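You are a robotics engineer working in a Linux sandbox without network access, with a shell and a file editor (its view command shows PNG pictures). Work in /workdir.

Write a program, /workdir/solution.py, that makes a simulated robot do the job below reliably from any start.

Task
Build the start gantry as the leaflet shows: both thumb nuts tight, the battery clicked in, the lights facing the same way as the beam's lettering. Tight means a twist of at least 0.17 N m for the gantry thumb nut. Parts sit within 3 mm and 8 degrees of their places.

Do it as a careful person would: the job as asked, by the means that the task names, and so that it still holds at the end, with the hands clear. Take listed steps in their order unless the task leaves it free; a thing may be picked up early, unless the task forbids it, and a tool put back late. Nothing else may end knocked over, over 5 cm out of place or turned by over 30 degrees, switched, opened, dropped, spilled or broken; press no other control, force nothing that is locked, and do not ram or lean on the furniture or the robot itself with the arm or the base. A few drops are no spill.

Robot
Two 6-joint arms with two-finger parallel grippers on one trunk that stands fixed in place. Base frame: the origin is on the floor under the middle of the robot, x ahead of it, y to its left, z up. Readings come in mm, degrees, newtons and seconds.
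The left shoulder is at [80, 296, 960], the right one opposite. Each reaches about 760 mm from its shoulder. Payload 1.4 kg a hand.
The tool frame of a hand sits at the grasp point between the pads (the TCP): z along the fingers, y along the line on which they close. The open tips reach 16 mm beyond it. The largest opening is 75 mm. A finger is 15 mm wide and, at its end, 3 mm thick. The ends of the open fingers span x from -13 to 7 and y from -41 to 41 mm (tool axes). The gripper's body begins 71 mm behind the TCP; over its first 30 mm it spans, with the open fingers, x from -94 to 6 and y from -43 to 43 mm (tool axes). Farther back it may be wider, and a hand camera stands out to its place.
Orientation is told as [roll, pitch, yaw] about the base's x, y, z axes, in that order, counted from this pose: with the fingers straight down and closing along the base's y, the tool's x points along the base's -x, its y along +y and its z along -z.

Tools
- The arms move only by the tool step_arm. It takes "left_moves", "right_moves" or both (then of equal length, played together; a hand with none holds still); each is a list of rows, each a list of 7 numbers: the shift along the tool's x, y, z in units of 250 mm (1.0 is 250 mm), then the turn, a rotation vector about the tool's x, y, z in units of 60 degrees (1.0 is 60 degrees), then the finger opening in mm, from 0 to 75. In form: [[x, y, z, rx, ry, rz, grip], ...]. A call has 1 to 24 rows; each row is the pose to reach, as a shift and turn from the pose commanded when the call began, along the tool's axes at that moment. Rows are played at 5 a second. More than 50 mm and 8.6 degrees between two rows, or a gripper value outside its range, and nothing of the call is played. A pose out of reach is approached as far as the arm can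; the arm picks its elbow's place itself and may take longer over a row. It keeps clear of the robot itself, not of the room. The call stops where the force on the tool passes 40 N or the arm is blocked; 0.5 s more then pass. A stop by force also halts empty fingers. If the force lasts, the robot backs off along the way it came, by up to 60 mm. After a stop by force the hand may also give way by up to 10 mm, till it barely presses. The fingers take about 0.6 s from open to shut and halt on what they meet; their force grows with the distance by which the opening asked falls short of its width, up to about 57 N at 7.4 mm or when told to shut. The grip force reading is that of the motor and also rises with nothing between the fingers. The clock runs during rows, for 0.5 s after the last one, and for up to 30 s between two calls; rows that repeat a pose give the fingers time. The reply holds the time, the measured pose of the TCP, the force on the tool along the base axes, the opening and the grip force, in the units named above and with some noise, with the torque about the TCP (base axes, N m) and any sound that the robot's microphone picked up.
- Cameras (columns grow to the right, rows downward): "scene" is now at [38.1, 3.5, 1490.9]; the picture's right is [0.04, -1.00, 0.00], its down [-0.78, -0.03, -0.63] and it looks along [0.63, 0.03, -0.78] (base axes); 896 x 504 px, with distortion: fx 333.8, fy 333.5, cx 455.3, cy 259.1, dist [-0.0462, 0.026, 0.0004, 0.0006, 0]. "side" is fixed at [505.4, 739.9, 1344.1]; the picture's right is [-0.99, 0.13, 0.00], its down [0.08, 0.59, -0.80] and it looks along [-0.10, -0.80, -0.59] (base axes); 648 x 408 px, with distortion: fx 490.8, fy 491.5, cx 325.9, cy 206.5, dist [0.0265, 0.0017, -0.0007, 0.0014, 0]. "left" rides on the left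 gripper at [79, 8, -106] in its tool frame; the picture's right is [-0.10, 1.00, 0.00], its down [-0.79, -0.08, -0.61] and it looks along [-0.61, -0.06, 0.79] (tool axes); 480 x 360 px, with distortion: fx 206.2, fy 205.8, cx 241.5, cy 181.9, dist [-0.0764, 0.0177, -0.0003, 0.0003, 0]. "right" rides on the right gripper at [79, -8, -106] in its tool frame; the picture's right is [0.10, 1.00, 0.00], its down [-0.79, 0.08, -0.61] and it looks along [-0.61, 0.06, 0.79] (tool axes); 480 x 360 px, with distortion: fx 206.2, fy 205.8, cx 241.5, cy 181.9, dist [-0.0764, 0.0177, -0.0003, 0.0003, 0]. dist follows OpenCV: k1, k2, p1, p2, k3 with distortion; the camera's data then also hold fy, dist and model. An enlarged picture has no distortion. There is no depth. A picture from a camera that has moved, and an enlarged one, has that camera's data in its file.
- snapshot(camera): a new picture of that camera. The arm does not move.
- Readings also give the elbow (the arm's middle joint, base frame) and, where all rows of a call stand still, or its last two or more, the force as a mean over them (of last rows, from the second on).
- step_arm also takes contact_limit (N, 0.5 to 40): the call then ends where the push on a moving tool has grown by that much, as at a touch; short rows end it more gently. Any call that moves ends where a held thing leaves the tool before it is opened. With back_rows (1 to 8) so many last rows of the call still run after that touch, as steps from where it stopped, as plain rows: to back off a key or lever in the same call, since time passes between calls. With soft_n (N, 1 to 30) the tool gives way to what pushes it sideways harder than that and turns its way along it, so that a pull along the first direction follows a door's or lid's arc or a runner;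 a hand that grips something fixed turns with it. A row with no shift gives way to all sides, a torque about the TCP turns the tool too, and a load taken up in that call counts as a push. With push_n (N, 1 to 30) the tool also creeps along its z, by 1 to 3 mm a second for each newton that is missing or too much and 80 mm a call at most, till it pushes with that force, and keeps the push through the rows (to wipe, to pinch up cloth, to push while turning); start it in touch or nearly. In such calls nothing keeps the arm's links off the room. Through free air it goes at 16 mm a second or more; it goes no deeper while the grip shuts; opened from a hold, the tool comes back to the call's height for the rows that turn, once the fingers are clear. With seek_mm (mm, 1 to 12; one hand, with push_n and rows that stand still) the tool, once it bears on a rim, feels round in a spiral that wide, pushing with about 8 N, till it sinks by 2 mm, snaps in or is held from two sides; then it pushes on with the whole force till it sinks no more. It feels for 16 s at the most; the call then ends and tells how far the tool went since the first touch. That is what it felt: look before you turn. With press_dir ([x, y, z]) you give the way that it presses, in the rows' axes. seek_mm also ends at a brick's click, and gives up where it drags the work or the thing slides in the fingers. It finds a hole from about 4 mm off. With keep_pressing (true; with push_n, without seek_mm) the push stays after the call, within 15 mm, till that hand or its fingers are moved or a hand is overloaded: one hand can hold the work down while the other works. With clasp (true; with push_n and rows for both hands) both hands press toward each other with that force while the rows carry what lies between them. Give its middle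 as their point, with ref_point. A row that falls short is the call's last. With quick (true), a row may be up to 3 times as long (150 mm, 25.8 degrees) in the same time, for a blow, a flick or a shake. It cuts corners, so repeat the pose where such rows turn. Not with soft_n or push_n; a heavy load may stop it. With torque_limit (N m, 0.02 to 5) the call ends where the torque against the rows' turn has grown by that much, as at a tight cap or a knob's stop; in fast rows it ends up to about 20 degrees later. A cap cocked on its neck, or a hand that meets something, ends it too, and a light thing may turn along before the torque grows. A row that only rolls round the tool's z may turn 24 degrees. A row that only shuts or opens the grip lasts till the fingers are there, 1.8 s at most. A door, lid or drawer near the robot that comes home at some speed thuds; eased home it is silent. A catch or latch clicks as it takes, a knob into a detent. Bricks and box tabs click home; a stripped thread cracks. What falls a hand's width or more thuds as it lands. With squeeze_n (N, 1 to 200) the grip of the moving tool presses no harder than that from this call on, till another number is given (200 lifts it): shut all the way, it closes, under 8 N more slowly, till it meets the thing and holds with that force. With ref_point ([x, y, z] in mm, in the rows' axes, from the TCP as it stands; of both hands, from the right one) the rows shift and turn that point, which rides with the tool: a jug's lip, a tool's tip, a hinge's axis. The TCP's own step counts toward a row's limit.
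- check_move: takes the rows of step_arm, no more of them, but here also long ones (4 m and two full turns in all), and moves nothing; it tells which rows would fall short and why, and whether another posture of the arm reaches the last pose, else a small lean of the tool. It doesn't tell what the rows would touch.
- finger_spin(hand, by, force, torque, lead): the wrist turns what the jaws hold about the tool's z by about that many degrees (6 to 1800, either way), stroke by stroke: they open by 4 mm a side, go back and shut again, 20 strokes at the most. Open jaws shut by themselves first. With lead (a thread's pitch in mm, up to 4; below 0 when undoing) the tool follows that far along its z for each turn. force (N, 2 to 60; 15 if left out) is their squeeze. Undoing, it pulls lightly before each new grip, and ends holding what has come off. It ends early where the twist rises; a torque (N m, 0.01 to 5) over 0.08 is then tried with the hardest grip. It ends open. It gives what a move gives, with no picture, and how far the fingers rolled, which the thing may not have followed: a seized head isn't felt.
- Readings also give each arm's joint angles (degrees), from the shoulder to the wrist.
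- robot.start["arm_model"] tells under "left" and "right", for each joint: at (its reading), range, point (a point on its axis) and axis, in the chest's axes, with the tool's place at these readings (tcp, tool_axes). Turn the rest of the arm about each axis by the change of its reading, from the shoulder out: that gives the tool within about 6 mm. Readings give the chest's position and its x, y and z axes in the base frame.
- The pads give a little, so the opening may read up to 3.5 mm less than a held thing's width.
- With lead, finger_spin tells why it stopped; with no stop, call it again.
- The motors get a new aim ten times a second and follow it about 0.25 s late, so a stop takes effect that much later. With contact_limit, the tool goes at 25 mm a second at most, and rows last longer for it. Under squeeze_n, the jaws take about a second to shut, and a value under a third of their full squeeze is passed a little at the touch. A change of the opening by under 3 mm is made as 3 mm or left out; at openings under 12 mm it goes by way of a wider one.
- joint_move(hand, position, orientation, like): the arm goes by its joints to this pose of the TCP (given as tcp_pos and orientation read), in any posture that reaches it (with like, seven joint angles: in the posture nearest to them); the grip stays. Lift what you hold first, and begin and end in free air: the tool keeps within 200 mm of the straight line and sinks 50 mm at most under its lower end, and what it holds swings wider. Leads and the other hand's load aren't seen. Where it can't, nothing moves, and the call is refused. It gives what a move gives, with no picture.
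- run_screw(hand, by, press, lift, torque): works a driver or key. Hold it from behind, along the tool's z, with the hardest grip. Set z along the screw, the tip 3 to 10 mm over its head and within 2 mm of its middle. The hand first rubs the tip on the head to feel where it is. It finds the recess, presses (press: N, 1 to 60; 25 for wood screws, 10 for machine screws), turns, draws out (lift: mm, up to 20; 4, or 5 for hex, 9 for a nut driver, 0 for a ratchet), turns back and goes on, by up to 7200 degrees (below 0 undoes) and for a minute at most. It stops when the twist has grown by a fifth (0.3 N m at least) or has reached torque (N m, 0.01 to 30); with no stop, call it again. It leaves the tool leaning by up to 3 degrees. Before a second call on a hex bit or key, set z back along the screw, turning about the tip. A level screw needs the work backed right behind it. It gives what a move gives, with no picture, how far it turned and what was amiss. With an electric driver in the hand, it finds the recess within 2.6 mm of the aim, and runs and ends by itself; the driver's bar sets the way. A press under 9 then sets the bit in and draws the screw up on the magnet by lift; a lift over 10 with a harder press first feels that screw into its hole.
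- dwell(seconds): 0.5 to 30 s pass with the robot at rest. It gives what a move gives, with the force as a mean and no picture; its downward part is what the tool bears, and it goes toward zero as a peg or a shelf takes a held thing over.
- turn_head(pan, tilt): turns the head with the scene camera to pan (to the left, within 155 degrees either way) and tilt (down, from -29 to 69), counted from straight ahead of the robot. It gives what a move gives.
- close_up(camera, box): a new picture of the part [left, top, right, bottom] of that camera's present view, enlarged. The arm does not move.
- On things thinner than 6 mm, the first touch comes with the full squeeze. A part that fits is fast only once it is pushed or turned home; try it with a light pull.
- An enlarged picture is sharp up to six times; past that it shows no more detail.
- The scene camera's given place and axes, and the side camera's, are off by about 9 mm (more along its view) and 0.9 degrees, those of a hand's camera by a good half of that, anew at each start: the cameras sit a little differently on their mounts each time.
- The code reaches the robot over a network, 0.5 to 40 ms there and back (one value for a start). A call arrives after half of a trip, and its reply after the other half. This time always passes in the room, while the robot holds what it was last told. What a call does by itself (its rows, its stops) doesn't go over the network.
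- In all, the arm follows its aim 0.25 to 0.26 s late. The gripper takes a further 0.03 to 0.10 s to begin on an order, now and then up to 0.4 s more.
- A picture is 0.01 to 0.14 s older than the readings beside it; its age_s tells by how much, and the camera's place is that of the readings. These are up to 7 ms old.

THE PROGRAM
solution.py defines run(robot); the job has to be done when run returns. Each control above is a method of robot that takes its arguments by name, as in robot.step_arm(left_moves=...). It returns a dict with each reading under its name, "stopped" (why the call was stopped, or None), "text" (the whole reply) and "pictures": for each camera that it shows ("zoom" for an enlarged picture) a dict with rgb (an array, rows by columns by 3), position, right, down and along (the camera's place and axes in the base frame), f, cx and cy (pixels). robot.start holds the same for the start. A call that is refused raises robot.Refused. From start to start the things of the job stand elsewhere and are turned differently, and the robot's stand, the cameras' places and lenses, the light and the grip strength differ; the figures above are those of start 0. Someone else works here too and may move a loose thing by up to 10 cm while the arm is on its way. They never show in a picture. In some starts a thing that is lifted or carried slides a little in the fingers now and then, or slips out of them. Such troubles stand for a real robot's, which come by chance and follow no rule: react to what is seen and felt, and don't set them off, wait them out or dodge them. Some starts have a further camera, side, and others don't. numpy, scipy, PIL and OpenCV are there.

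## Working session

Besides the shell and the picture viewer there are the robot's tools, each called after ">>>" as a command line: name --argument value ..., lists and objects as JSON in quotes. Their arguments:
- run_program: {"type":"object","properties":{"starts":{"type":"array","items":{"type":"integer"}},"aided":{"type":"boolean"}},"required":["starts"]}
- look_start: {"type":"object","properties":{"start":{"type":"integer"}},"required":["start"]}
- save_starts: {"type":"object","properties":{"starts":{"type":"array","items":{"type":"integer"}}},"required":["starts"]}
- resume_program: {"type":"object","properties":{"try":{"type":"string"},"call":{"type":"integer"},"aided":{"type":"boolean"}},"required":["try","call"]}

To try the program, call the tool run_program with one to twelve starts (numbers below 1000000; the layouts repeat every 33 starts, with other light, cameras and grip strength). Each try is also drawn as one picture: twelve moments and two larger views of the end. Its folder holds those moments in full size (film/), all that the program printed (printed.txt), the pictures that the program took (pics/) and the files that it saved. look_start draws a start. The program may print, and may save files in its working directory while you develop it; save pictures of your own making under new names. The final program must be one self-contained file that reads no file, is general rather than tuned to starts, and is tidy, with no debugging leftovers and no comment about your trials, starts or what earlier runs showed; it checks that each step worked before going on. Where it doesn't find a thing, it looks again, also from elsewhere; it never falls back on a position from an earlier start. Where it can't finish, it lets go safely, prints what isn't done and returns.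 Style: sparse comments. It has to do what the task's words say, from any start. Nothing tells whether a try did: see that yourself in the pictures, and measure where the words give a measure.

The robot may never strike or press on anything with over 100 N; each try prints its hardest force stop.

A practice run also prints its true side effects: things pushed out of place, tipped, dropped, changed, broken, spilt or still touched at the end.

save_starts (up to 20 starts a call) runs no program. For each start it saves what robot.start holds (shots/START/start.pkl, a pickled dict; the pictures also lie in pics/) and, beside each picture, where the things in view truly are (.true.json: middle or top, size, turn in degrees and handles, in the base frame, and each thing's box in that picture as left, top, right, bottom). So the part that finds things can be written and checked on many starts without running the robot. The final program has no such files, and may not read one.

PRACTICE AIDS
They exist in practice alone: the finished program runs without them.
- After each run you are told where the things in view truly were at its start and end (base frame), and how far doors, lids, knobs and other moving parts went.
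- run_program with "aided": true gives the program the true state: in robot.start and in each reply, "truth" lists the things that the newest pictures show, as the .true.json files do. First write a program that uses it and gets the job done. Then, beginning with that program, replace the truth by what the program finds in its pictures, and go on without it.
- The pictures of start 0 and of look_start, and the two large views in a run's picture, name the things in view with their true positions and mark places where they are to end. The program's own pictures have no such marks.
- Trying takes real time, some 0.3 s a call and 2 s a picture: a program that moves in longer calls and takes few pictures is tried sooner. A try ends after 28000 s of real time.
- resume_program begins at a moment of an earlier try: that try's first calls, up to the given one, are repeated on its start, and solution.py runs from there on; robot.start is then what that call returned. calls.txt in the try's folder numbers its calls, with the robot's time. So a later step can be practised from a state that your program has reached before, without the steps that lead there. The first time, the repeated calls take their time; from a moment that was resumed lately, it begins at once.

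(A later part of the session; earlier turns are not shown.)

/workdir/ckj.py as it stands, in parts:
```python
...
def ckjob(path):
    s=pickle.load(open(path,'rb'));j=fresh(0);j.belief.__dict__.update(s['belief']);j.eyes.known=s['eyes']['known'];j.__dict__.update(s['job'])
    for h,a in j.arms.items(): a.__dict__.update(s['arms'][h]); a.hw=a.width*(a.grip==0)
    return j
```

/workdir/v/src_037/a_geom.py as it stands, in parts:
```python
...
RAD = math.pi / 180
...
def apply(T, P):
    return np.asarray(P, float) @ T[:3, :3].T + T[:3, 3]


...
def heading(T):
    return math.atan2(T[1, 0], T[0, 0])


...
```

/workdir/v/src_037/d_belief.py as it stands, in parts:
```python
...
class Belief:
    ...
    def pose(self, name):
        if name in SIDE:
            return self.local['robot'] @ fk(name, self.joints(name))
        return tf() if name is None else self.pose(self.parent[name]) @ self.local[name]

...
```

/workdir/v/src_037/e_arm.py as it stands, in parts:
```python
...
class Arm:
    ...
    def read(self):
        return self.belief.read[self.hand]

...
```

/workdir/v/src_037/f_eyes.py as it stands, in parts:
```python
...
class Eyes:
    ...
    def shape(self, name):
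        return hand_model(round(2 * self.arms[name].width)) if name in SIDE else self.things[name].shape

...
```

```bash
cd /workdir && cat src/i_build.py | head -360
```

```text
# ---------------------------------------------------------------- building

# A part's parent, the poses that fill its place there, how high above them it begins to enter and by which points,
# below which height it has entered, and its play once it sits.
Seat = collections.namedtuple('Seat', 'parent poses entry tips inside play')
NUT_SEAT, THREAD_TOP, NUT_WIDTH = PLATE + TOWER + BEAM, 149.0, 25.2
NUT_GRASP = tf((0, 0, 20.5), ry(math.pi))
NUT_TORQUE = 0.38
RODS = (-ROD_X, ROD_X)
CARRY_HEIGHTS = (14, 28, 42, 58)


def all_seats():
    """The seats in the leaflet's order."""
    def at(xs, z, twins=spins(1)):
        return np.vstack([tf((x, 0, z)) @ twins for x in xs])

    def seat(parent, poses, entry, inside=None, tips=np.zeros((1, 3)), play=variance((0.3, 0.3, 0.3), (1, 1, 2))):
        return Seat(parent, poses, entry, tips, inside or entry - 5, play)

    seats = {'tower ' + n: seat('base', at(RODS, PLATE, spins(4)), ROD_TOP - PLATE) for n in '12'}
    seats['beam'] = seat('base', at([0], PLATE + TOWER, spins(2)), ROD_TOP - PLATE - TOWER, tips=np.outer(RODS, EX),
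                         play=variance((0.4, 0.4, 0.2), (0.2, 0.05, 0.15)))
    for n in '12':
        seats['nut ' + n] = seat('base', at(RODS, THREAD_TOP, spins(24)), ROD_TOP - THREAD_TOP)
    seats['battery'] = seat('beam', at([BATTERY_X], BEAM, spins(2)), 7, 6.3)
    for colour in ('red', 'green', 'yellow'):
        seats[colour + ' light'] = seat('beam', at([LIGHT_X[colour]], BEAM - PEG), PEG)
    seats['flag'] = seat('beam', at([FLAG_X], BEAM - PEG), PEG)
    return seats


def rod_thing():
    shape = Shape(1e3, 1e3)
    shape.prism(ring(3, 8), 0, ROD_TOP, ANY)
    return Thing(shape.done(), ANY, (0, 0, 0), 1, [], [(1, (-3, -2, 100), (3, 2, 158), [(0, 0, 140)])], spins(24))


def stretch(sites):
    """How far the farther rod stands from the shoulder on its side."""
    rods = sites[:, None, :2, 3] + sites[:, None, :2, 0] * np.array(RODS)[:, None]
    return np.linalg.norm(rods[..., None, :] - [shoulder(hand)[:2] for hand in SIDE], axis=-1).min(2).max(1)


class Builder(Hands):
    """Builds the gantry step by step."""

    def __init__(self, robot):
        super().__init__(robot)
        self.seats, self.placed, self.fast, self.done, self.site = all_seats(), {}, set(), set(), None
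        self.ignorance, self.attempts, self.stuck = self.belief.copy(), collections.Counter(), collections.Counter()

    def persist(self, step, *args):
        """Repeats a step after mishaps and changes, till it works or they have been too many."""
        patience, shaken = 12.0, False
        while True:
            try:
                if shaken:
                    self.recover()
                return step(*args)
            except Exception as trouble:
                self.note(f'TROUBLE {trouble}' + ('' if isinstance(trouble, Trouble) else traceback.format_exc()))  #D
                patience, shaken = patience - (0.7 if isinstance(trouble, Changed) else 2), True
                if patience < 0:
                    raise Trouble(trouble) from trouble
                print(f'Trying again: {trouble}.')

    def get_ready(self):
        for hand, arm in self.arms.items():
            self.park(hand) if self.eyes.known else arm.follow([PARKED[hand]])
        self.belief.restore(self.ignorance)
        self.eyes.known.clear()
        self.eyes.face_table()
        self.eyes.find_table(self.eyes.overview())
        self.survey()
        if 'base' in self.missing():
            raise Trouble('the base was not found')
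        for hand in SIDE:
            self.calibrate(hand)
        self.park(hand)
        view = self.eyes.picture(SCENE, self.eyes.corners('base'), 20)
        self.attempts['base'] += 1
        if not self.eyes.measure([view], 'base') or self.eyes.surprise > SURPRISING * 4 ** self.attempts['base']:
            raise Trouble('the cameras do not agree on the base')

    def free_seats(self, name):
        taken = [S[:3, 3] for other, S in self.placed.items() if other != name and other[:-1] == name[:-1]]
        return np.array([S for S in self.seats[name].poses if all(np.linalg.norm(S[:3, 3] - p) > 50 for p in taken)])

    def needs(self, name):
        """What a part's seat asks of the hand that brings it."""
        return dict(rise=self.seats[name].entry + 20, firm=name == 'battery')

    # ------------------------------------------------------------ a place to build on

    def sweep(self, site, height):
        """The poses that the base passes on its way to a site."""
        start = self.pose('base')
        return [('base', raised(nudged(start, gap(site, start) * k), height)) for k in np.linspace(0, 1, 5)]

    def way(self):
        """The room that the base needs to get to its site; none if it is there."""
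        there = np.linalg.norm(gap(self.site, self.pose('base')) * (1, 1, 1, 0, 0, ROD_X)) < 10
        return [] if there else self.sweep(self.site, CARRY_HEIGHTS[-1]) + [('base', self.site)]

    def choose_site(self):
        """Where the base should stand for the wrists to turn both nuts; the fewer things in the way, the better."""
        if self.pose('base')[1, 0] < 0:
            self.belief.relabel('base', HALF_TURN)
        start = self.pose('base')
        sites = np.array([start] + [tf((x, y, TABLE), rz(yaw * RAD)) for x in range(340, 451, 10)
                                    for y in range(-70, 71, 10) for yaw in range(75, 106, 5)])
        far = stretch(sites)
        cost = (np.maximum(far - 385, 0) / 11 + 50 * (far > 420) + abs(sites[:, 0, 0]) * 6
                + np.maximum(380 - sites[:, 0, 3], 0) / 20
                + np.linalg.norm(sites[:, :2, 3] - start[:2, 3], axis=1) / 100)
        cost[1:] += 2.5 + 100 * (self.elbow_room('base', sites[1:], []) < 8)
        for name, T in self.layout('base'):
            P = (apply(T, self.balls[name][:, :3]) - sites[1:, None, :3, 3]) @ sites[1:, :3, :3]
            spare = (block_distance(P, tf(), np.array([150, 35, 150])) - self.balls[name][:, 3]).min(1)
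            price = 100 if name in SCENERY else 25 if self.stuck[name] > 1 else 2.5
            cost[1:] += price * (spare < 18) + 0.5 * np.exp(-spare.clip(0) / 40)
        self.note(f'site {sites[cost.argmin(), :2, 3]} {heading(sites[cost.argmin()]) / RAD:.0f} cost {cost.min():.1f} from {start[:2, 3]}')  #D
        return sites[cost.argmin()]

    def outlook(self, name):
        """The layout as it will be when this part's turn comes, and the poses that the part then has to reach."""
        poses, names = {'base': self.site}, list(self.seats)
        for earlier in names[:names.index(name)]:
            poses[earlier] = poses[self.seats[earlier].parent] @ self.seats[earlier].poses[-(earlier[-1] == '2')]
        goals = poses[self.seats[name].parent] @ self.seats[name].poses
        if name[-1] in '12':
            poses.pop(name[:-1] + '1', None)
        return list(poses.items()) + self.layout('base', *names[:names.index(name) + 1]), goals

    def holes(self, name):
        """Where a part with a peg may wait for another grasp: any way round, in its own or the flag's hole."""
        places = {LIGHT_X.get(name.split()[0], FLAG_X), FLAG_X} if name.endswith(('light', 'flag')) else ()
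        return [tf((x, 0, BEAM - PEG)) @ S for x in sorted(places) for S in spins(4)]

    def route_for(self, name, layout, goals, now=None, keep_off=(), without=(), start=None):
        layout, now = ([item for item in items or () if item[0] not in without] for items in (layout, now))

        def rests():
            yield from self.rests(name, layout + list(keep_off))
            if self.holes(name):
                yield goals[0] @ inv(self.seats[name].poses[0]) @ self.holes(name), [1.5] * len(self.holes(name))

        start = self.pose(name) if start is None else start
        return plan(self.worlds(layout), self.things[name], self.grasps[name], start, goals, self.needs(name), rests,
                    self.worlds(now) if now else None)

    def route_aside(self, name, keep_off, without=(), start=None):
        """A move that puts a part where it can be fetched when its turn comes."""
        (layout, goals), now = self.outlook(name), self.layout(name)
        return self.route_for(name, layout + now, goals, now, keep_off, without, start)

    def unblock(self, name, route, keep_off=(), gently=False):
        """Moves what keeps a part from being fetched, or else shoves the part; `route` plans it without some others."""
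        T = self.pose(name)
        near = [other for other in self.near([(name, T)], 130) if other != name]
        near = sorted(near, key=lambda other: not route([other])) if near and route(near) else []
        fence = [(name, tf(shift) @ T) for shift in lifted(ring(90, 10), 0)]
        for other in near:
            move = self.route_aside(other, fence + list(keep_off))
            if move:
                self.note(f'== {other} blocks {name}: {move.hand} {move.cost:.1f} to {move.stop[:3, 3]}')  #D
                self.transfer(other, move)
                return True
        low = [other for other in near if self.eyes.corners(other)[:, 2].max() < TABLE + 32]
        return not gently and (any(self.shove(other, keep_off) for other in low)
                               or self.shove(name, keep_off, lambda end: route(start=end)))

    def face_beam(self):
        """Settles which way round the beam is to go: the way in which it and the parts on it are easier brought."""
        seat, efforts = all_seats()['beam'], []
        names = [name for name in self.loose() if name == 'beam' or self.seats[name].parent == 'beam']
        for S in seat.poses:
            self.seats['beam'] = seat._replace(poses=S[None])
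            moves = {name: self.route_for(name, *self.outlook(name)) or self.route_aside(name, self.way())
                     for name in names}
            efforts.append(sum(move.cost if move else 60 if name == 'beam' else 25 for name, move in moves.items()))
        self.seats['beam'] = seat._replace(poses=seat.poses[[np.argmin(efforts)]])
        self.note(f'site beam {np.array(efforts)}')  #D

    def clear_site(self, way):
        """Moves the parts that lie in the base's way, or that could not be fetched once the gantry stands."""
        waiting = [name for name in self.seats if name in self.eyes.known]
        for again in range(4):
            for name in [name for name in waiting if name in self.eyes.known]:
                blocking = name in self.near(way, 12)
                later = None if blocking else self.route_for(name, *self.outlook(name))
                if later and later.cost < 12:
                    waiting.remove(name)
                    continue
                route = functools.partial(self.route_aside, name, way)
                move, gently = route(), not blocking and bool(way or name.startswith('tower'))
                if move and (not later or move.cost < later.cost + 2):
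                    self.note(f'== staging {name} blocking {blocking} later {later and later.cost} {move.hand} {move.cost:.1f} to {move.stop[:3, 3]}')  #D
                    self.transfer(name, move)
                elif later or (again and not self.unblock(name, route, way, gently)):
                    self.note(f'leaving {name} {later and later.cost}')  #D
                    waiting.remove(name)

    def transfer(self, name, move):
        """Picks a part up, and takes it to the move's stop if there is one."""
        arm, height = self.arms[move.hand], 28 + (self.seats[name].entry if self.belief.parent[name] else 0)
        self.pick(name, move)
        self.placed.pop(name, None)
        self.fast.discard(name)
        arm.line(raised(arm.pose, height), speed=10)
        self.check_hold(move.hand, name)
        if self.eyes.backwards(name):
            raise Changed(f'the {name} faces the other way')
        if move.stop is not None and on_beam(move.stop):
            hole = min(self.holes(name), key=lambda S: abs(self.pose('beam') @ S - move.stop).sum())
            self.insert(name, move.hand, hole)
        elif move.stop is not None:
            self.put_down(name, move.hand, move.stop)

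    def carry_base(self):
        """Takes the base to the site, with a hand at the top of each rod."""
        start, rod = self.pose('base'), rod_thing()
        for height in CARRY_HEIGHTS:
            sweep = self.sweep(self.site, height)
            if all(self.elbow_room(name, T[None], sweep, False)[0] > 9 for name, T in self.layout('base', 'leaflet')):
                break
        grasps, worlds = Grasps(rod), self.worlds(self.layout('base'))
        for hand in SIDE:
            self.park(hand)
        for hand, side in SIDE.items():
            twins = tf((ROD_X * side, 0, 0)) @ rod.twins
            cost = sum(grasps.table(worlds[hand], T @ twins, rise=height + 5) for T in (start, self.site))
            cost += grasps.costs + 3 * np.maximum((start @ twins[:, None] @ grasps.poses)[..., 1, 2] * side, 0)
            if np.isinf(cost.min()):
                raise Trouble(f'the {hand} hand finds no hold on the base')
            twin, grasp = np.unravel_index(cost.argmin(), cost.shape)
            self.approach(hand, 'base', twins[twin] @ grasps.poses[grasp], 22)
        for hand in SIDE:
            self.shut(hand, 'base', 6)
        start = self.pose('base')
        holds, weight = {hand: inv(start) @ arm.pose for hand, arm in self.arms.items()}, dict.fromkeys(SIDE, 4.0)

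        def go(a, b, speed):
            n = math.ceil(max(np.linalg.norm(gap(b, a) * (1, 1, 1, 0, 0, 150)) / speed, 1))
            poses = np.array([nudged(a, gap(b, a) * (k + 1) / n) for k in range(n)])
            play({arm: arm.commands(arm.path(poses @ holds[hand]), weight[hand]) for hand, arm in self.arms.items()})
            sag = {hand: (b @ holds[hand] - arm.pose)[2, 3] for hand, arm in self.arms.items()}
            self.note(f'carry sag {sag} weight {weight} off {gap(self.arms["left"].pose, b @ holds["left"]) / SC}')  #D
            if min(arm.width for arm in self.arms.values()) < 3:
                raise Trouble('the base has slipped')
            return sag

        try:
            here = start
            for k in range(4):
                sag = go(here, raised(start, height + k), 5)
                here = raised(start, height + k)
                if max(sag.values()) < 4:
                    break
                weight = {hand: np.clip(weight[hand] + sag[hand] / 3.5, 0, 10) for hand in SIDE}
            go(here, raised(self.site, height), 14)
            go(raised(self.site, height), raised(self.site, -3), 4)
        finally:
            self.set_base_down(holds)

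    def set_base_down(self, holds):
        for force in (3, 5, 0):
            play({arm: ([arm.read + arm.strain(-force * EZ)] * 3, None) for arm in self.arms.values()})
        poses = [arm.pose @ inv(holds[hand]) for hand, arm in self.arms.items()]
        rods = [apply(T, (ROD_X * side, 0, ROD_TOP)) for T, side in zip(poses, SIDE.values())]
        along = rods[0] - rods[1]
        self.belief.put('base', None, tf(np.r_[np.mean(rods, axis=0)[:2], TABLE], rz(math.atan2(along[1], along[0]))),
                        variance((3, 3, 0.3), (0.2, 0.2, 1.2)))
        for arm in self.arms.values():
            arm.fingers(22)
        for hand in SIDE:
            self.withdraw(hand)
            self.look(hand, 'base')
        self.note(f'base off site {gap(self.pose("base"), self.site) / SC}')  #D

    def make_room(self):
        self.free_hands()
        self.search(self.seats)
        if self.site is None:
            self.site = self.choose_site()
            self.face_beam()
        if self.way():
            self.clear_site(self.way())
            self.search(self.seats)
            left = self.near([('base', self.site)], 6)
            if left:
                self.eyes.doubted.update(left)
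                self.stuck.update(left)
                self.site = None
                raise Changed('the place for the base is not clear')
            self.carry_base()
        self.site = self.pose('base')
        self.clear_site([])

    def free_hands(self, but=None):
        for hand in SIDE:
            if self.held(hand) not in (None, but):
                self.put_down(self.held(hand), hand)

    # ------------------------------------------------------------ fitting the parts

    def at_home(self, name):
        """Whether a part is believed to be in its own seat, the right way round."""
        return (name in self.placed and self.belief.parent[name] == self.seats[name].parent
                and any(np.allclose(S[:2], self.placed[name][:2]) for S in self.seats[name].poses))

    def mount(self, name):
        """Fetches a part, by way of the table or a spare hole where it needs another grasp, and fits it."""
        seat = self.seats[name]
        for _ in range(8):
            hand = self.holder(name)
            if hand:
                seats = self.free_seats(name)
                costs = self.fitness(hand, name, self.pose(seat.parent) @ seats, **self.needs(name))
                self.attempts[name] += 1
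                if np.isfinite(costs.min()) and self.attempts[name] < 3:
                    return self.insert(name, hand, seats[costs.argmin()])
                self.attempts[name] = 0
                self.grasps[name].shun(inv(self.belief.local[name]), 0.3)
                self.put_down(name, hand)
            self.survey()
            if name not in self.eyes.known:
                self.search([name])
            if name not in self.eyes.known:
                raise Trouble(f'the {name} was not found')
            goals = self.pose(seat.parent) @ self.free_seats(name)
            route = functools.partial(self.route_for, name, self.layout(name), goals, None, ())
            move = route()
            if move is None:
                if self.unblock(name, route):
                    continue
                self.eyes.doubted.update(self.near([(name, self.pose(name))], 80))
                raise Trouble(f'no way was found to bring the {name} to its place')
            self.note(f'== {name}: {move.hand} cost {move.cost:.1f} tilt {math.acos(-(self.pose(name) @ move.twin @ self.grasps[name].poses[move.grasp])[2, 2]) / RAD:.0f} stop {None if move.stop is None else move.stop[:3, 3]}')  #D
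            if name != 'battery' or self.belief.parent[name] is None:
                self.transfer(name, move)
            elif self.press_again(name, move):
                return
        raise Trouble(f'the {name} was not brought into a fit grasp')

    def press_again(self, name, move):
        """Grips a part that seems to stand too high in its socket, and presses it. Returns whether it is home."""
        seat = self.seats[name]
        self.pick(name, move)
        self.arms[move.hand].clicked = False
        S = min(seat.poses, key=lambda S: abs(self.offset(name, S)[5]))
        if not (self.within(name, S, seat.entry + 2) and self.click_in(move.hand, name, S, [move.hand + ' camera'])):
            return False
        self.release(move.hand, name, seat.parent)
        self.belief.put(name, seat.parent, S, seat.play)
        self.placed[name] = S
        self.fast.add(name)
```

```bash
cd /workdir && cat src/i_build.py | tail -n +361
```

```text
        return True

    def offset(self, name, S):
        """How a part lies against a seat, in the parent's axes."""
        return gap(inv(self.pose(self.seats[name].parent)) @ self.pose(name), S)

    def jostle(self):
        self.belief.loosen('base', variance((1, 1, 0.02), (0.02, 0.02, 0.4)))

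    def tool(self, name, S, height):
        """The pose of the tool that holds a part so high over its seat."""
        return raised(self.pose(self.seats[name].parent) @ S, height) @ inv(self.belief.local[name])

    def mouths(self, name, S):
        seat = self.seats[name]
        return apply(raised(self.pose(seat.parent) @ S, seat.entry), seat.tips)

    def watch(self, cameras, name, S):
        """Measures a part and its parent together, close up where they meet. Returns whether a camera saw both."""
        eyes, parent, both = self.eyes, self.seats[name].parent, False
        for camera in cameras:
            close = eyes.picture(camera, np.vstack([eyes.corners(name), self.mouths(name, S)]),
                                 6 + 2 * eyes.spread(camera, name))
            found = eyes.measure([eyes.picture(camera, eyes.corners(parent), 6), close], parent)
            if self.holder(name):
                if self.arms[self.holder(name)].width < 8:
                    raise Trouble(f'the {name} has slipped')
                self.belief.loosen(name, sliding(0.15, 0.2))
                both |= bool(eyes.pursue([close], name, sliding(3, 4)) and found)
            else:
                both |= bool(eyes.measure([close], name) and found)
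        return both

    def post_witness(self, hand, name, S):
        """Brings the other hand's camera to where it sees from the side what this hand's sees only in depth."""
        arm, other, seat = self.arms[hand], OTHER[hand], self.seats[name]
        mouths, tool = self.mouths(name, S), self.tool(name, S, seat.entry + 3)
        point, (q, low) = mouths.mean(0), arm.path([tool, self.tool(name, S, 0)])
        options = np.array(self.viewpoints(other, point, 240 + 0.4 * np.ptp(mouths[:, 1]), 25, (0.1, 0.7)))
        if len(options):
            options = options[World(self.eyes, other, [], low).clearance(options, self.arms[other].width) > 20]
        if not len(options):
            return [hand + ' camera', SCENE]
        eyes = (fk(other, options) @ tf(MOUNT))[:, :3, 3]
        merit = np.linalg.norm(np.cross(unit(eyes - point), unit(apply(tool, MOUNT) - point)), axis=1)
        merit -= np.linspace(0, 0.15, len(options))
        for shape, T in [(Balls(hand, q, arm.width), tf()), (self.eyes.shape(hand), tool)] + [
                (self.things[thing].shape, T) for thing, T in self.layout(seat.parent)]:
            for spot in point + np.outer((3, 12), EZ):
                merit -= 0.4 * shape.hides(apply(inv(T), eyes), apply(inv(T), spot))
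        self.note(f'witness merit {merit.max():.2f} of {len(options)} from {eyes[merit.argmax()] - point}')  #D
        self.travel(other, options[merit.argmax()])
        self.look(other, 'base')
        return [hand + ' camera', other + ' camera']

    def line_up(self, hand, name, S, cameras, aside):
        """Holds a part just over its mouth, so that the shoulder alone would lower it in."""
        arm, entry = self.arms[hand], self.seats[name].entry
        arm.line(self.tool(name, S, entry + 7), speed=8)
        for k in range(4):
            if not self.watch(cameras, name, S) and not self.watch([SCENE], name, S):
                raise Trouble(f'the {name} was not seen over its place')
            tip = self.belief.local[name][:3, 3]
            way = arm.arc(tip)
            if arm.settle(tf(3 * way + aside) @ self.tool(name, S, entry), tip, 0.3 + 0.05 * k, 1.3, 1.2,
                          0.25 if name == 'beam' else 1.2, way=way):
                break
        self.note(f'aligned {k} {self.offset(name, S) / SC} way {way[:2]} sd {np.sqrt(np.diag(self.belief.doubt(self.seats[name].parent, name))) / SC}')  #D

    def within(self, name, S, height):
        """Whether a part is in line with its seat, and lower over it than that."""
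        off = self.offset(name, S)
        return off[2] < height and np.linalg.norm(off[:2]) < 4

    def enter(self, hand, name, S, cameras, leeway):
        """Lowers a part into its mouth, and rubs it about if it bears on the rim. Returns whether it is in."""
        arm, inside, tip = self.arms[hand], self.seats[name].inside, self.belief.local[name][:3, 3]
        arm.sink(12, tip)
        if self.offset(name, S)[2] > self.seats[name].entry + 1:
            arm.sink(12, tip)
        self.note(f'sunk {self.offset(name, S) / SC}')  #D
        if not self.within(name, S, inside):
            arm.wiggle(tip, 1.5, 4)
            self.note(f'wiggled {self.offset(name, S) / SC}')  #D
        self.jostle()
        self.watch(cameras, name, S)
        self.note(f'seen {self.offset(name, S) / SC}')  #D
        entered = self.within(name, S, inside + leeway)
        self.feel(name, S, entered)
        return entered

    def feel(self, name, S, entered):
        """Mends the one thing that the hand's camera judges badly, a part's distance, by what the part has met."""
        seat, off = self.seats[name], self.offset(name, S)
        if len(seat.tips) == 1 and name != 'battery' and (entered or abs(off[2] - seat.entry) < 5):
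            sight = np.r_[2 * unit(self.belief.local[name][:3, 3] - MOUNT) * (1, 0, 1), 0, 0, 0]
            self.belief.loosen(name, np.outer(sight, sight))
            felt = tf(S[:3, 3] + (seat.entry - 0.4) * EZ, turn(off[3:]) @ S[:3, :3])
            self.belief.observe(seat.parent, name, felt,
                                np.linalg.inv(variance((0.5, 0.5, 1e3) if entered else (1e3, 1e3, 0.5), 1e3)))
            self.note(f'felt {self.offset(name, S) / SC}')  #D

    def run_home(self, hand, name, S, cameras):
        """Takes a part that has entered all the way down. Returns whether it got there."""
        arm, tip = self.arms[hand], self.belief.local[name][:3, 3]
        for level in (90, 14, 0):
            if level < self.offset(name, S)[2] - 8:
                arm.line(self.tool(name, S, level), speed=8)
                self.jostle()
                self.watch(cameras, name, S)
                self.note(f'lowered {self.offset(name, S) / SC}')  #D
        for again in range(3):
            if again:
                arm.wiggle(tip, 1.5, 6)
            arm.press(8, tip)
            self.jostle()
            self.watch(cameras, name, S)
            self.note(f'pressed {self.offset(name, S) / SC}')  #D
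            if self.within(name, S, 1.8 + 0.5 * again):
                return True
        return False

    def click_in(self, hand, name, S, cameras):
        """Presses a part that stands in its socket harder and harder. Returns whether it clicked home."""
        arm, tip = self.arms[hand], self.belief.local[name][:3, 3]
        self.park(OTHER[hand])
        with contextlib.suppress(Stopped):
            for force in range(9, 37, 3):
                if arm.clicked:
                    break
                arm.press(force, tip)
                self.note(f'pressed {force} {self.offset(name, S) / SC} {arm.reply[hand + "_contact_force"]}')  #D
        arm.relax()
        self.jostle()
        if arm.clicked:
            print(f'The {name} clicked in.')
            self.fast.add(name)
        return arm.clicked or (self.watch(cameras, name, S) and self.within(name, S, 1.5))

    def latch(self, hand, name, S, cameras):
        """Clicks in a part that has just entered; one that has sunk home without meeting its catch is upside down."""
        arm = self.arms[hand]
        if self.within(name, S, 2.5) and not arm.clicked:
            arm.line(raised(arm.pose, 25), speed=8)
            self.belief.relabel(name, END_OVER_END)
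            raise Trouble(f'the {name} is upside down')
        return self.click_in(hand, name, S, cameras)

    def lead_in(self, hand, name, S, cameras):
        """Tries till a part is home, a little more aside each time; draws it out again if it will not go."""
        arm, finish = self.arms[hand], self.latch if name == 'battery' else self.run_home
        arm.clicked = False
        try:
            for attempt in range(5):
                self.line_up(hand, name, S, cameras, rz(2.4 * attempt) @ EX * 0.3 * attempt * (attempt > 1))
                if self.enter(hand, name, S, cameras, 0.35 * attempt) and finish(hand, name, S, cameras):
                    return
                arm.relax()
                arm.regain()
            raise Trouble(f'the {name} did not go in')
        except Trouble:
            arm.line(raised(arm.pose, max(self.seats[name].entry + 12 - self.offset(name, S)[2], 5)), speed=8)
            raise

    def insert(self, name, hand, S):
        arm, seat = self.arms[hand], self.seats[name]
        self.park(OTHER[hand])
        self.travel(hand, arm.path([self.tool(name, S, seat.entry + 20)])[0])
        self.check_hold(hand, name)
        self.look(hand, seat.parent)
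        cameras = self.post_witness(hand, name, S)
        self.placed[name] = S
        self.lead_in(hand, name, S, cameras)
        arm.relax()
        self.jostle()
        self.release(hand, name, seat.parent)
        if not self.sits(name, cameras):
            raise Trouble(f'the {name} does not sit in its place')

    def onlookers(self, name, cameras):
        """Cameras that may show a part: these, the head's, and then the hands' from one place after another."""
        yield cameras
        yield [SCENE]
        for hand in sorted(SIDE, key=lambda hand: -SIDE[hand] * self.pose(name)[1, 3]):
            self.park(OTHER[hand])
            for q in self.viewpoints(hand, self.eyes.corners(name).mean(0), 220, 25, (0.3, 0.9))[:9:4]:
                self.travel(hand, q)
                yield [hand + ' camera']

    def sits(self, name, cameras=()):
        """Looks whether a part sits where it was last placed; one that was made fast need not be made out."""
        seat, S, sightings = self.seats[name], self.placed[name], 0
        self.belief.put(name, seat.parent, S, variance((1, 1, 2), (2, 2, 3)))
        self.eyes.known += [name] * (name not in self.eyes.known)
        for cameras in self.onlookers(name, cameras):
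            if self.watch(cameras, name, S):
                self.note(f'seated {cameras} {self.offset(name, S) / SC}')  #D
                if self.eyes.backwards(name):
                    self.placed[name] = S @ HALF_TURN
                    raise Changed(f'the {name} faces the other way')
                if self.within(name, S, 2.5) and np.linalg.norm(self.offset(name, S)[3:5]) < 6 * RAD:
                    self.belief.put(name, seat.parent, S, seat.play)
                    return True
                sightings += 1
                if sightings == 3:
                    break
        if sightings:
            self.fast.discard(name)
            del self.placed[name]
        elif name not in self.fast:
            self.lose(name)
        return name in self.fast

    # ------------------------------------------------------------ making parts fast

    def stroke(self, hand, name):
        """The joint angles of the longest clockwise stroke round a nut, and the grasp that begins it."""
        N = tf(self.pose(name)[:3, 3])
        angles = np.arange(360, -361, -7.8) * RAD
        tools = np.array([N @ tf(R=rz(a)) @ NUT_GRASP for a in angles])
        path = self.arms[hand].solve(tools)
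        good = room(path) > 0.5
        if good.any():
            good[good] = self.worlds(self.layout(name))[hand].clearance(path[good], NUT_WIDTH + OPENING) > -2
        runs = [list(run) for ok, run in itertools.groupby(range(len(path)), lambda k: good[k]) if ok]
        run = max(runs, key=len, default=[])
        return tools[run], path[run]

    def tighten(self, hand, name):
        """Twists a nut harder and harder in a firm grip. Returns whether it stood the torque."""
        arm, turned, torques = self.arms[hand], 0.0, [0.0]
        self.shut(hand, name, NUT_WIDTH)
        for k in range(40):
            turned += arm.twist(min(0.42 + 0.015 * k, 0.8), 3)
            torques.append(arm.reply[hand + '_moment'][2])
            if min(torques[-2:]) > NUT_TORQUE or turned > (50 if max(torques) > 0.15 else 12):
                break
        self.note(f'twists {np.array(torques)} turned {turned:.1f}')  #D
        arm.relax()
        if min(torques[-2:]) > NUT_TORQUE:
            print(f'The {name} stood a twist of {min(torques[-2:]):.2f} N m.')
            return True
        return False

    def screw(self, name):
        """Runs a nut down stroke by stroke, in a light grip that would slip at the seat, and then tightens it."""
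        hand = max(SIDE, key=lambda hand: len(self.stroke(hand, name)[0]))
        arm, cameras = self.arms[hand], [hand + ' camera']
        S = tf(np.r_[self.placed[name][:2, 3], NUT_SEAT])
        tools, path = self.stroke(hand, name)
        self.note(f'== screw {name} {hand} stroke {7.8 * len(path)}')  #D
        if len(path) < 6:
            raise Trouble(f'no hand can turn the {name}')
        self.park(OTHER[hand])
        self.approach(hand, name, inv(self.pose(name)) @ tools[2], NUT_WIDTH + OPENING)
        stalled = False
        for _ in range(4000 // len(path) // 7):
            tools, path = self.stroke(hand, name)
            arm.settle(tools[0], across=1.5, up=1.2, tilt=3, yaw=25, tries=2)
            if stalled and self.tighten(hand, name):
                break
            self.shut(hand, name, NUT_WIDTH, 14)
            commands, way = arm.commands(self.stroke(hand, name)[1][1 + 4 * stalled:], -3)
            try:
                arm.send(commands[:-1], way, torque_limit=0.1)
                stalled = np.linalg.norm(gap(arm.pose, tools[-1])[:2]) > 5
            except Stopped:
                stalled = True
            self.note(f'stroke off {gap(arm.pose, tools[-1]) / SC} lag {(ik(hand, arm.aim) - arm.read)[5] / RAD:.1f} m {arm.reply[hand + "_moment"][2]}')  #D
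            arm.fingers(NUT_WIDTH + OPENING)
            self.jostle()
            self.belief.loosen(name, variance((0.1, 0.1, 0.7), (0.2, 0.2, 0)))
            self.wind_back(hand, name)
            self.watch(cameras, name, S)
            self.placed[name] = raised(S, self.offset(name, S)[2])
            stalled |= self.offset(name, S)[2] < -1
            self.note(f'   nut {self.offset(name, S)[:3]} base {self.pose("base")[:2, 3]} {heading(self.pose("base")) / RAD:.1f}')  #D
        else:
            raise Trouble(f'the {name} did not come tight')
        arm.fingers(NUT_WIDTH + OPENING)
        self.jostle()
        self.withdraw(hand)
        self.placed[name] = S
        self.fast.add(name)
        if not self.sits(name, cameras):
            raise Trouble(f'the {name} is fast, but not down on the beam')

    def wind_back(self, hand, name):
        arm, path = self.arms[hand], self.stroke(hand, name)[1]
        arm.follow(path[max(np.linalg.norm(path - arm.q, axis=1).argmin() - 1, 0)::-1], 48)

    # ------------------------------------------------------------ the whole job

    def step(self, name):
        """Does what is left to do with a part."""
        self.done.discard(name)
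        self.free_hands(name)
        if name in self.placed and (name not in self.eyes.known or self.belief.parent[name] == self.seats[name].parent):
            self.sits(name)
        if not self.at_home(name):
            self.mount(name)
        if name.startswith('nut'):
            self.screw(name)
        self.done.add(name)

    def stand_down(self):
        self.free_hands()
        for hand in SIDE:
            self.park(hand)

    def build(self):
        self.persist(self.get_ready)
        self.persist(self.make_room)
        for name in self.seats:
            self.persist(self.step, name)
        self.persist(self.stand_down)
        for name in [name for name, seat in self.seats.items() if seat.parent == 'beam']:
            self.persist(self.step, name)


def run(robot):
    builder = Builder(robot)
    for phase in (builder.build, lambda: builder.persist(builder.stand_down)):
        try:
            phase()
        except Trouble as trouble:
            print(f'Could not go on: {trouble}.')
    left = [name for name in builder.seats if name not in builder.done]
    print(f'Not done: {", ".join(left)}.' if left else 'The gantry is built.')
```

```bash
cd /workdir && cat ckj.py; cat lg.sh; cat mt.py; ls runs/037_start138/ck*; ./lg.sh 037 138 | head -40 | cut -c1-200
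```

```text
"""ckjob(path): a kinematic Builder in the state of a checkpoint"""
import sys; _a=sys.argv; sys.argv=sys.argv[:1]
exec(open('t25.py').read().split("def short(t)")[0]); sys.argv=_a
def ckjob(path):
    s=pickle.load(open(path,'rb'));j=fresh(0);j.belief.__dict__.update(s['belief']);j.eyes.known=s['eyes']['known'];j.__dict__.update(s['job'])
    for h,a in j.arms.items(): a.__dict__.update(s['arms'][h]); a.hw=a.width*(a.grip==0)
    return j
#!/bin/bash
# lg.sh RUN START [a]: notes of a run (a = with vision lines)
f=runs/$1_start$2/log.txt; [ -f $f ] || { echo "no $f"; exit; }
if [ -z "$3" ]; then grep -v '^      f' $f; else cat $f; fi | sed -E 's/ +/ /g; s/\[ /[/g; s/([0-9]\.[0-9])[0-9]+/\1/g' | cut -c1-150
"""mt.py RUN k1 k2 ... : montage of trace pictures, each scaled to 480 wide"""
import sys,glob,cv2,numpy as np
d='runs/%s_start%s'%tuple(sys.argv[1].split(':'))
ims=[]
for k in sys.argv[2:]:
    f=glob.glob(f'{d}/f{int(k):03d}_*')[0] if k.isdigit() else f'{d}/{k}'
    im=cv2.imread(f);s=480/im.shape[1];im=cv2.resize(im,None,fx=s,fy=s,interpolation=cv2.INTER_AREA)
    o=np.zeros((360,480,3),np.uint8);o[:im.shape[0]]=im[:360];cv2.putText(o,k[-20:],(2,354),0,.5,(0,255,255),1);ims.append(o)
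c=min(len(ims),3 if len(ims)!=4 else 2)
while len(ims)%c: ims.append(np.zeros_like(ims[0]))
cv2.imwrite('v/m.png',np.vstack([np.hstack(ims[i:i+c]) for i in range(0,len(ims),c)]))
runs/037_start138/ck0000_get_ready.pkl
runs/037_start138/ck0053_make_room.pkl
runs/037_start138/ck0201_steptower1.pkl
runs/037_start138/ck0279_steptower2.pkl
runs/037_start138/ck0356_stepbeam.pkl
runs/037_start138/ck0423_stepnut1.pkl
runs/037_start138/ck0615_stepnut2.pkl
runs/037_start138/ck0841_stepbattery.pkl
runs/037_start138/ck0963_stepredlight.pkl
runs/037_start138/ck1030_stepgreenlight.pkl
runs/037_start138/ck1076_stepyellowlight.pkl
runs/037_start138/ck1124_stepflag.pkl
runs/037_start138/ck1335_stand_down.pkl
 100 [109] site [340. 70.] 90 cost 10.7 from [511.4 -60.6]
 100 [109] site beam [47.5 49.7]
 100 [109] == staging tower 1 blocking True later None left 4.7 to [480. 240. 740.]
 127 [121] width 23.3 of 24 force 60.4
 138 [132] put down at height -1.2 off [-3.4 0.7 -0.9 0.2 1.2 -0.1]
 142 [136] == staging beam blocking True later None left 7.8 to [380. 300. 740.]
 156 [145] width 25.6 of 26 force 60.5
 174 [157] put down at height -1.1 off [-5.2 -2.6 -0.1 -0.9 1.1 0.0]
 177 [161] leaving flag None
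 215 [188] width 5.7 of 6 force 60.1
 216 [189] width 5.7 of 6 force 60.3
 219 [190] carry sag {'left': np.float64(9.3), 'right': np.float64(9.8)} weight {'left': 4.0, 'right': 4.0} off [-1.0 -1.7 -9.3 -0.2 1.0 0.0]
 221 [191] carry sag {'left': np.float64(-4.3), 'right': np.float64(-1.7)} weight {'left': np.float64(6.6), 'right': np.float64(6.8)} off [3.3 -1.5 4.
 225 [192] carry sag {'left': np.float64(-6.4), 'right': np.float64(-6.1)} weight {'left': np.float64(6.6), 'right': np.float64(6.8)} off [4. 0.5 6.4 
 229 [193] carry sag {'left': np.float64(-6.0), 'right': np.float64(-6.7)} weight {'left': np.float64(6.6), 'right': np.float64(6.8)} off [4.5 -0.3 6.
 239 [202] base off site [4.5 0.6 0.2 0. 0.3 -0.0]
 239 [202] leaving flag None
 239 [203] == tower 1: left cost 1.4 tilt 30 stop None
 257 [214] width 23.3 of 24 force 59.6
 262 [220] witness merit 0.9 of 5 from [50.9 -233.5 24.9]
 280 [247] aligned 2 [-0.5 0.6 155.2 0.9 -0.0 0.4] way [0.1 -0.0] sd [0.1 0.1 0.1 0.1 0.1 0.2]
 282 [248] sunk [0.0 1.2 141.3 3.1 -1.0 0.4]
 282 [252] seen [-0.2 0.8 141.7 3.0 -1.0 0.4]
 282 [252] felt [-0.2 0.1 140.7 3.0 -1.0 0.4]
 285 [257] lowered [0.6 0.1 91.4 -0.3 0.0 -0.1]
 288 [262] lowered [-0.2 0.5 13.2 0.1 0.0 0.3]
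 290 [267] lowered [0.5 0.3 0.1 0.2 -0.2 -0.5]
 292 [272] pressed [0.5 0.4 0.0 0.2 -0.2 -0.5]
 297 [280] seated ['left camera', 'right camera'] [0.5 0.5 -0.2 0.3 -0.3 -0.1]
 297 [281] == tower 2: left cost 1.5 tilt 38 stop None
 319 [299] width 23.3 of 24 force 59.9
 328 [306] witness merit 0.9 of 23 from [-124.6 -146.6 137.6]
 339 [324] aligned 1 [-0.4 1.4 155.0 -0.2 -1.1 -0.7] way [0.1 -0.0] sd [0.3 0.3 0.2 0.1 0.1 0.4]
 340 [325] sunk [0.2 1.4 142.2 0.7 -2.1 -0.7]
 340 [329] seen [0.1 1.6 142.5 0.7 -2.1 -0.8]
 340 [329] felt [0.0 1.0 141.9 0.7 -2.2 -0.7]
 344 [334] lowered [0.5 0.7 84.8 0.3 -0.0 0.1]
 347 [339] lowered [0.4 0.0 12.8 0.2 0.0 0.0]
 349 [344] lowered [0.3 -0.3 0.3 0.1 0.0 0.0]
 350 [349] pressed [0.3 -0.3 -0.0 0.2 0.0 0.0]
```

```bash
cd /workdir && cat > t60.py <<'E'
exec(open('ckj.py').read())
np.set_printoptions(precision=2,suppress=True,linewidth=150)
for ck in ('ck0053_make_room','ck0201_steptower1','ck1124_stepflag'):
    j=ckjob(f'runs/037_start138/{ck}.pkl')
    print(ck,j.eyes.known)
    if 'flag' in j.belief.local: print(j.pose('flag'), apply(j.pose('flag'),j.things['flag'].shape.centre))
    print('base',j.pose('base')[:3,3])
for n in j.eyes.known: print(n,j.pose(n)[:3,3],heading(j.pose(n))/RAD)
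E
python3 t60.py; ./lg.sh 037 138 a | grep -i flag | head -50; ls runs/037_start138/*.png runs/037_start138/*.jpg 2>/dev/null | grep -v '/f[0-9]' | head
```

```text
ck0053_make_room ['leaflet', 'base', 'beam', 'rack', 'battery', 'red light', 'yellow light', 'green light', 'tower 1', 'tower 2', 'nut 1', 'nut 2']
base [512.37 -61.61 739.9 ]
ck0201_steptower1 ['leaflet', 'base', 'beam', 'rack', 'battery', 'red light', 'yellow light', 'green light', 'tower 1', 'tower 2', 'nut 1', 'nut 2', 'flag']
[[  -0.     -0.47   -0.88  361.66]
 [   0.      0.88   -0.47 -208.05]
 [   1.     -0.      0.    748.95]
 [   0.      0.      0.      1.  ]] [ 322.76 -228.6   763.14]
base [344.54  70.64 740.23]
ck1124_stepflag ['leaflet', 'base', 'beam', 'rack', 'battery', 'red light', 'yellow light', 'green light', 'tower 1', 'tower 2', 'nut 1', 'nut 2', 'flag']
[[   0.     -0.47   -0.88  357.81]
 [   0.      0.88   -0.47 -206.15]
 [   1.     -0.      0.    748.9 ]
 [   0.      0.      0.      1.  ]] [ 318.97 -226.78  763.13]
base [339.36  71.46 740.36]
leaflet [582.96  83.45 740.19] -89.5942994211725
base [339.36  71.46 740.36] 90.1904095261843
beam [340.23  71.47 867.59] 90.16957978009076
rack [ 402.36 -224.93  740.04] 90.0506472314521
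battery [340.5   -0.55 883.49] 90.16957978009076
red light [340.34  41.47 871.55] 90.16957978009076
yellow light [340.25  71.47 871.59] 90.16957978009076
green light [340.16 101.47 871.64] 90.16957978009076
tower 1 [338.99 196.44 747.44] 0.19131686828946565
tower 2 [339.82 -53.55 746.89] -89.8095904738157
nut 1 [339.98 196.15 883.43] 90.1904095261843
nut 2 [340.81 -53.85 882.89] 90.1904095261843
flag [ 357.81 -206.15  748.9 ] 59.25783882359157
 f007 13 t8 scene flag b0.2 c0.4 L435 [0. 0. 0. 0. 0. 0.] id
 f008 14 t8 scene flag b0.3 c0.6 L498 [0. 0. 0. 0. 0. 0.] id
 f009 15 t8 scene flag b0.4 c0.4 L487 [0. 0. 0. 0. 0. 0.] id
 f010 16 t8 scene flag b0.2 c0.1 L395 [0. 0. 0. 0. 0. 0.] id
 f031 56 t64 scene flag b0.3 c0.6 L497 [0. 0. 0. 0. 0. 0.] id
 f032 57 t64 scene flag b0.3 c0.0 L389 [0. 0. 0. 0. 0. 0.] id
 f033 58 t64 scene flag b0.1 c0.0 L195 [0. 0. 0. 0. 0. 0.] id
 f034 59 t64 scene flag b0.1 c0.3 L179 [0. 0. 0. 0. 0. 0.] id
 f036 64 t71 left flag b0.0 c0.0 L0 [0. 0. 0. 0. 0. 0.] id
 f037 65 t71 left flag b0.0 c0.0 L0 [0. 0. 0. 0. 0. 0.] id
 f038 66 t71 left flag b0.0 c-0.2 L162 [0. 0. 0. 0. 0. 0.] id
 f039 67 t71 left flag b0.1 c0.1 L93 [0. 0. 0. 0. 0. 0.] id
 f041 72 t75 left flag b0.3 c0.5 L54 [0. 0. 0. 0. 0. 0.] id
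 f042 73 t75 left flag b0.2 c0.0 L443 [0. 0. 0. 0. 0. 0.] id
 f043 74 t75 left flag b0.4 c0.4 L53 [0. 0. 0. 0. 0. 0.] id
 f044 75 t75 left flag b0.6 c0.6 L34 [0. 0. 0. 0. 0. 0.] id
 f045 80 t80 left flag b0.1 c0.4 L127 [0. 0. 0. 0. 0. 0.] id
 f046 81 t80 left flag b0.4 c0.6 L84 [0. 0. 0. 0. 0. 0.] id
 f047 82 t80 left flag b0.0 c0.3 L170 [0. 0. 0. 0. 0. 0.] id
 f048 83 t80 left flag b0.2 c0.3 L149 [0. 0. 0. 0. 0. 0.] id
 f049 88 t86 left flag b0.3 c-0.2 L40 [0. 0. 0. 0. 0. 0.] id
 f050 89 t86 left flag b0.4 c0.7 L91 [0. 0. 0. 0. 0. 0.] id
 f051 90 t86 left flag b0.6 c0.6 L18 [0. 0. 0. 0. 0. 0.] id
 f052 91 t86 left flag b0.3 c0.8 L49 [0. 0. 0. 0. 0. 0.] id
 f054 98 t95 right flag b0.1 c0.3 L191 [0. 0. 0. 0. 0. 0.] id
 f055 99 t95 right flag b0.1 c0.4 L129 [0. 0. 0. 0. 0. 0.] id
 f056 100 t95 right flag b0.0 c-0.6 L38 [0. 0. 0. 0. 0. 0.] id
 f057 101 t95 right flag b0.7 c-1.0 L18 [0. 0. 0. 0. 0. 0.] id
 f059 106 t100 right flag b0.6 c0.7 L170 [0. 0. 0. 0. 0. 0.] id
 f060 107 t100 right flag b0.1 c0.3 L151 [0. 0. 0. 0. 0. 0.] id
 f061 108 t100 right flag b0.0 c0.4 L115 [0. 0. 0. 0. 0. 0.] id
 f062 109 t100 right flag b0.0 c0.3 L179 [0. 0. 0. 0. 0. 0.] id
 177 [161] leaving flag None
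 239 [202] leaving flag None
 1288 [1126] TROUBLE no way was found to bring the flag to its place
 f454 1132 t1297 scene flag b0.2 c0.4 L257 [0. 0. 0. 0. 0. 0.] id
 f455 1133 t1297 scene flag b0.1 c0.1 L409 [0. 0. 0. 0. 0. 0.] id
 f456 1134 t1297 scene flag b0.3 c-0.0 L430 [0. 0. 0. 0. 0. 0.] id
 f457 1135 t1297 scene flag b0.1 c0.3 L102 [0. 0. 0. 0. 0. 0.] id
 f458 1137 t1297 scene flag b0.2 c0.4 L254 [0. 0. 0. 0. 0. 0.] id
 f459 1138 t1297 scene flag b0.2 c0.0 L512 [0. 0. 0. 0. 0. 0.] id
 f460 1139 t1297 scene flag b0.3 c-0.0 L431 [0. 0. 0. 0. 0. 0.] id
 f461 1140 t1297 scene flag b0.1 c0.3 L101 [0. 0. 0. 0. 0. 0.] id
 f462 1142 t1297 scene flag b0.2 c0.4 L254 [0. 0. 0. 0. 0. 0.] id
 f463 1143 t1297 scene flag b0.2 c0.0 L511 [0. 0. 0. 0. 0. 0.] id
 f464 1144 t1297 scene flag b0.3 c-0.0 L430 [0. 0. 0. 0. 0. 0.] id
 f465 1145 t1297 scene flag b0.1 c0.3 L168 [0. 0. 0. 0. 0. 0.] id
 f467 1150 t1306 right flag b0.3 c-0.1 L61 [0. 0. 0. 0. 0. 0.] id
 f468 1151 t1306 right flag b0.3 c0.1 L36 [0. 0. 0. 0. 0. 0.] id
 f469 1152 t1306 right flag b0.8 c0.1 L23 [0. 0. 0. 0. 0. 0.] id
runs/037_start138/film.png
```

```bash
cd /workdir && python3 mt.py 037:138 7 8 9 59 454 455
```

```text
(no output)
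```

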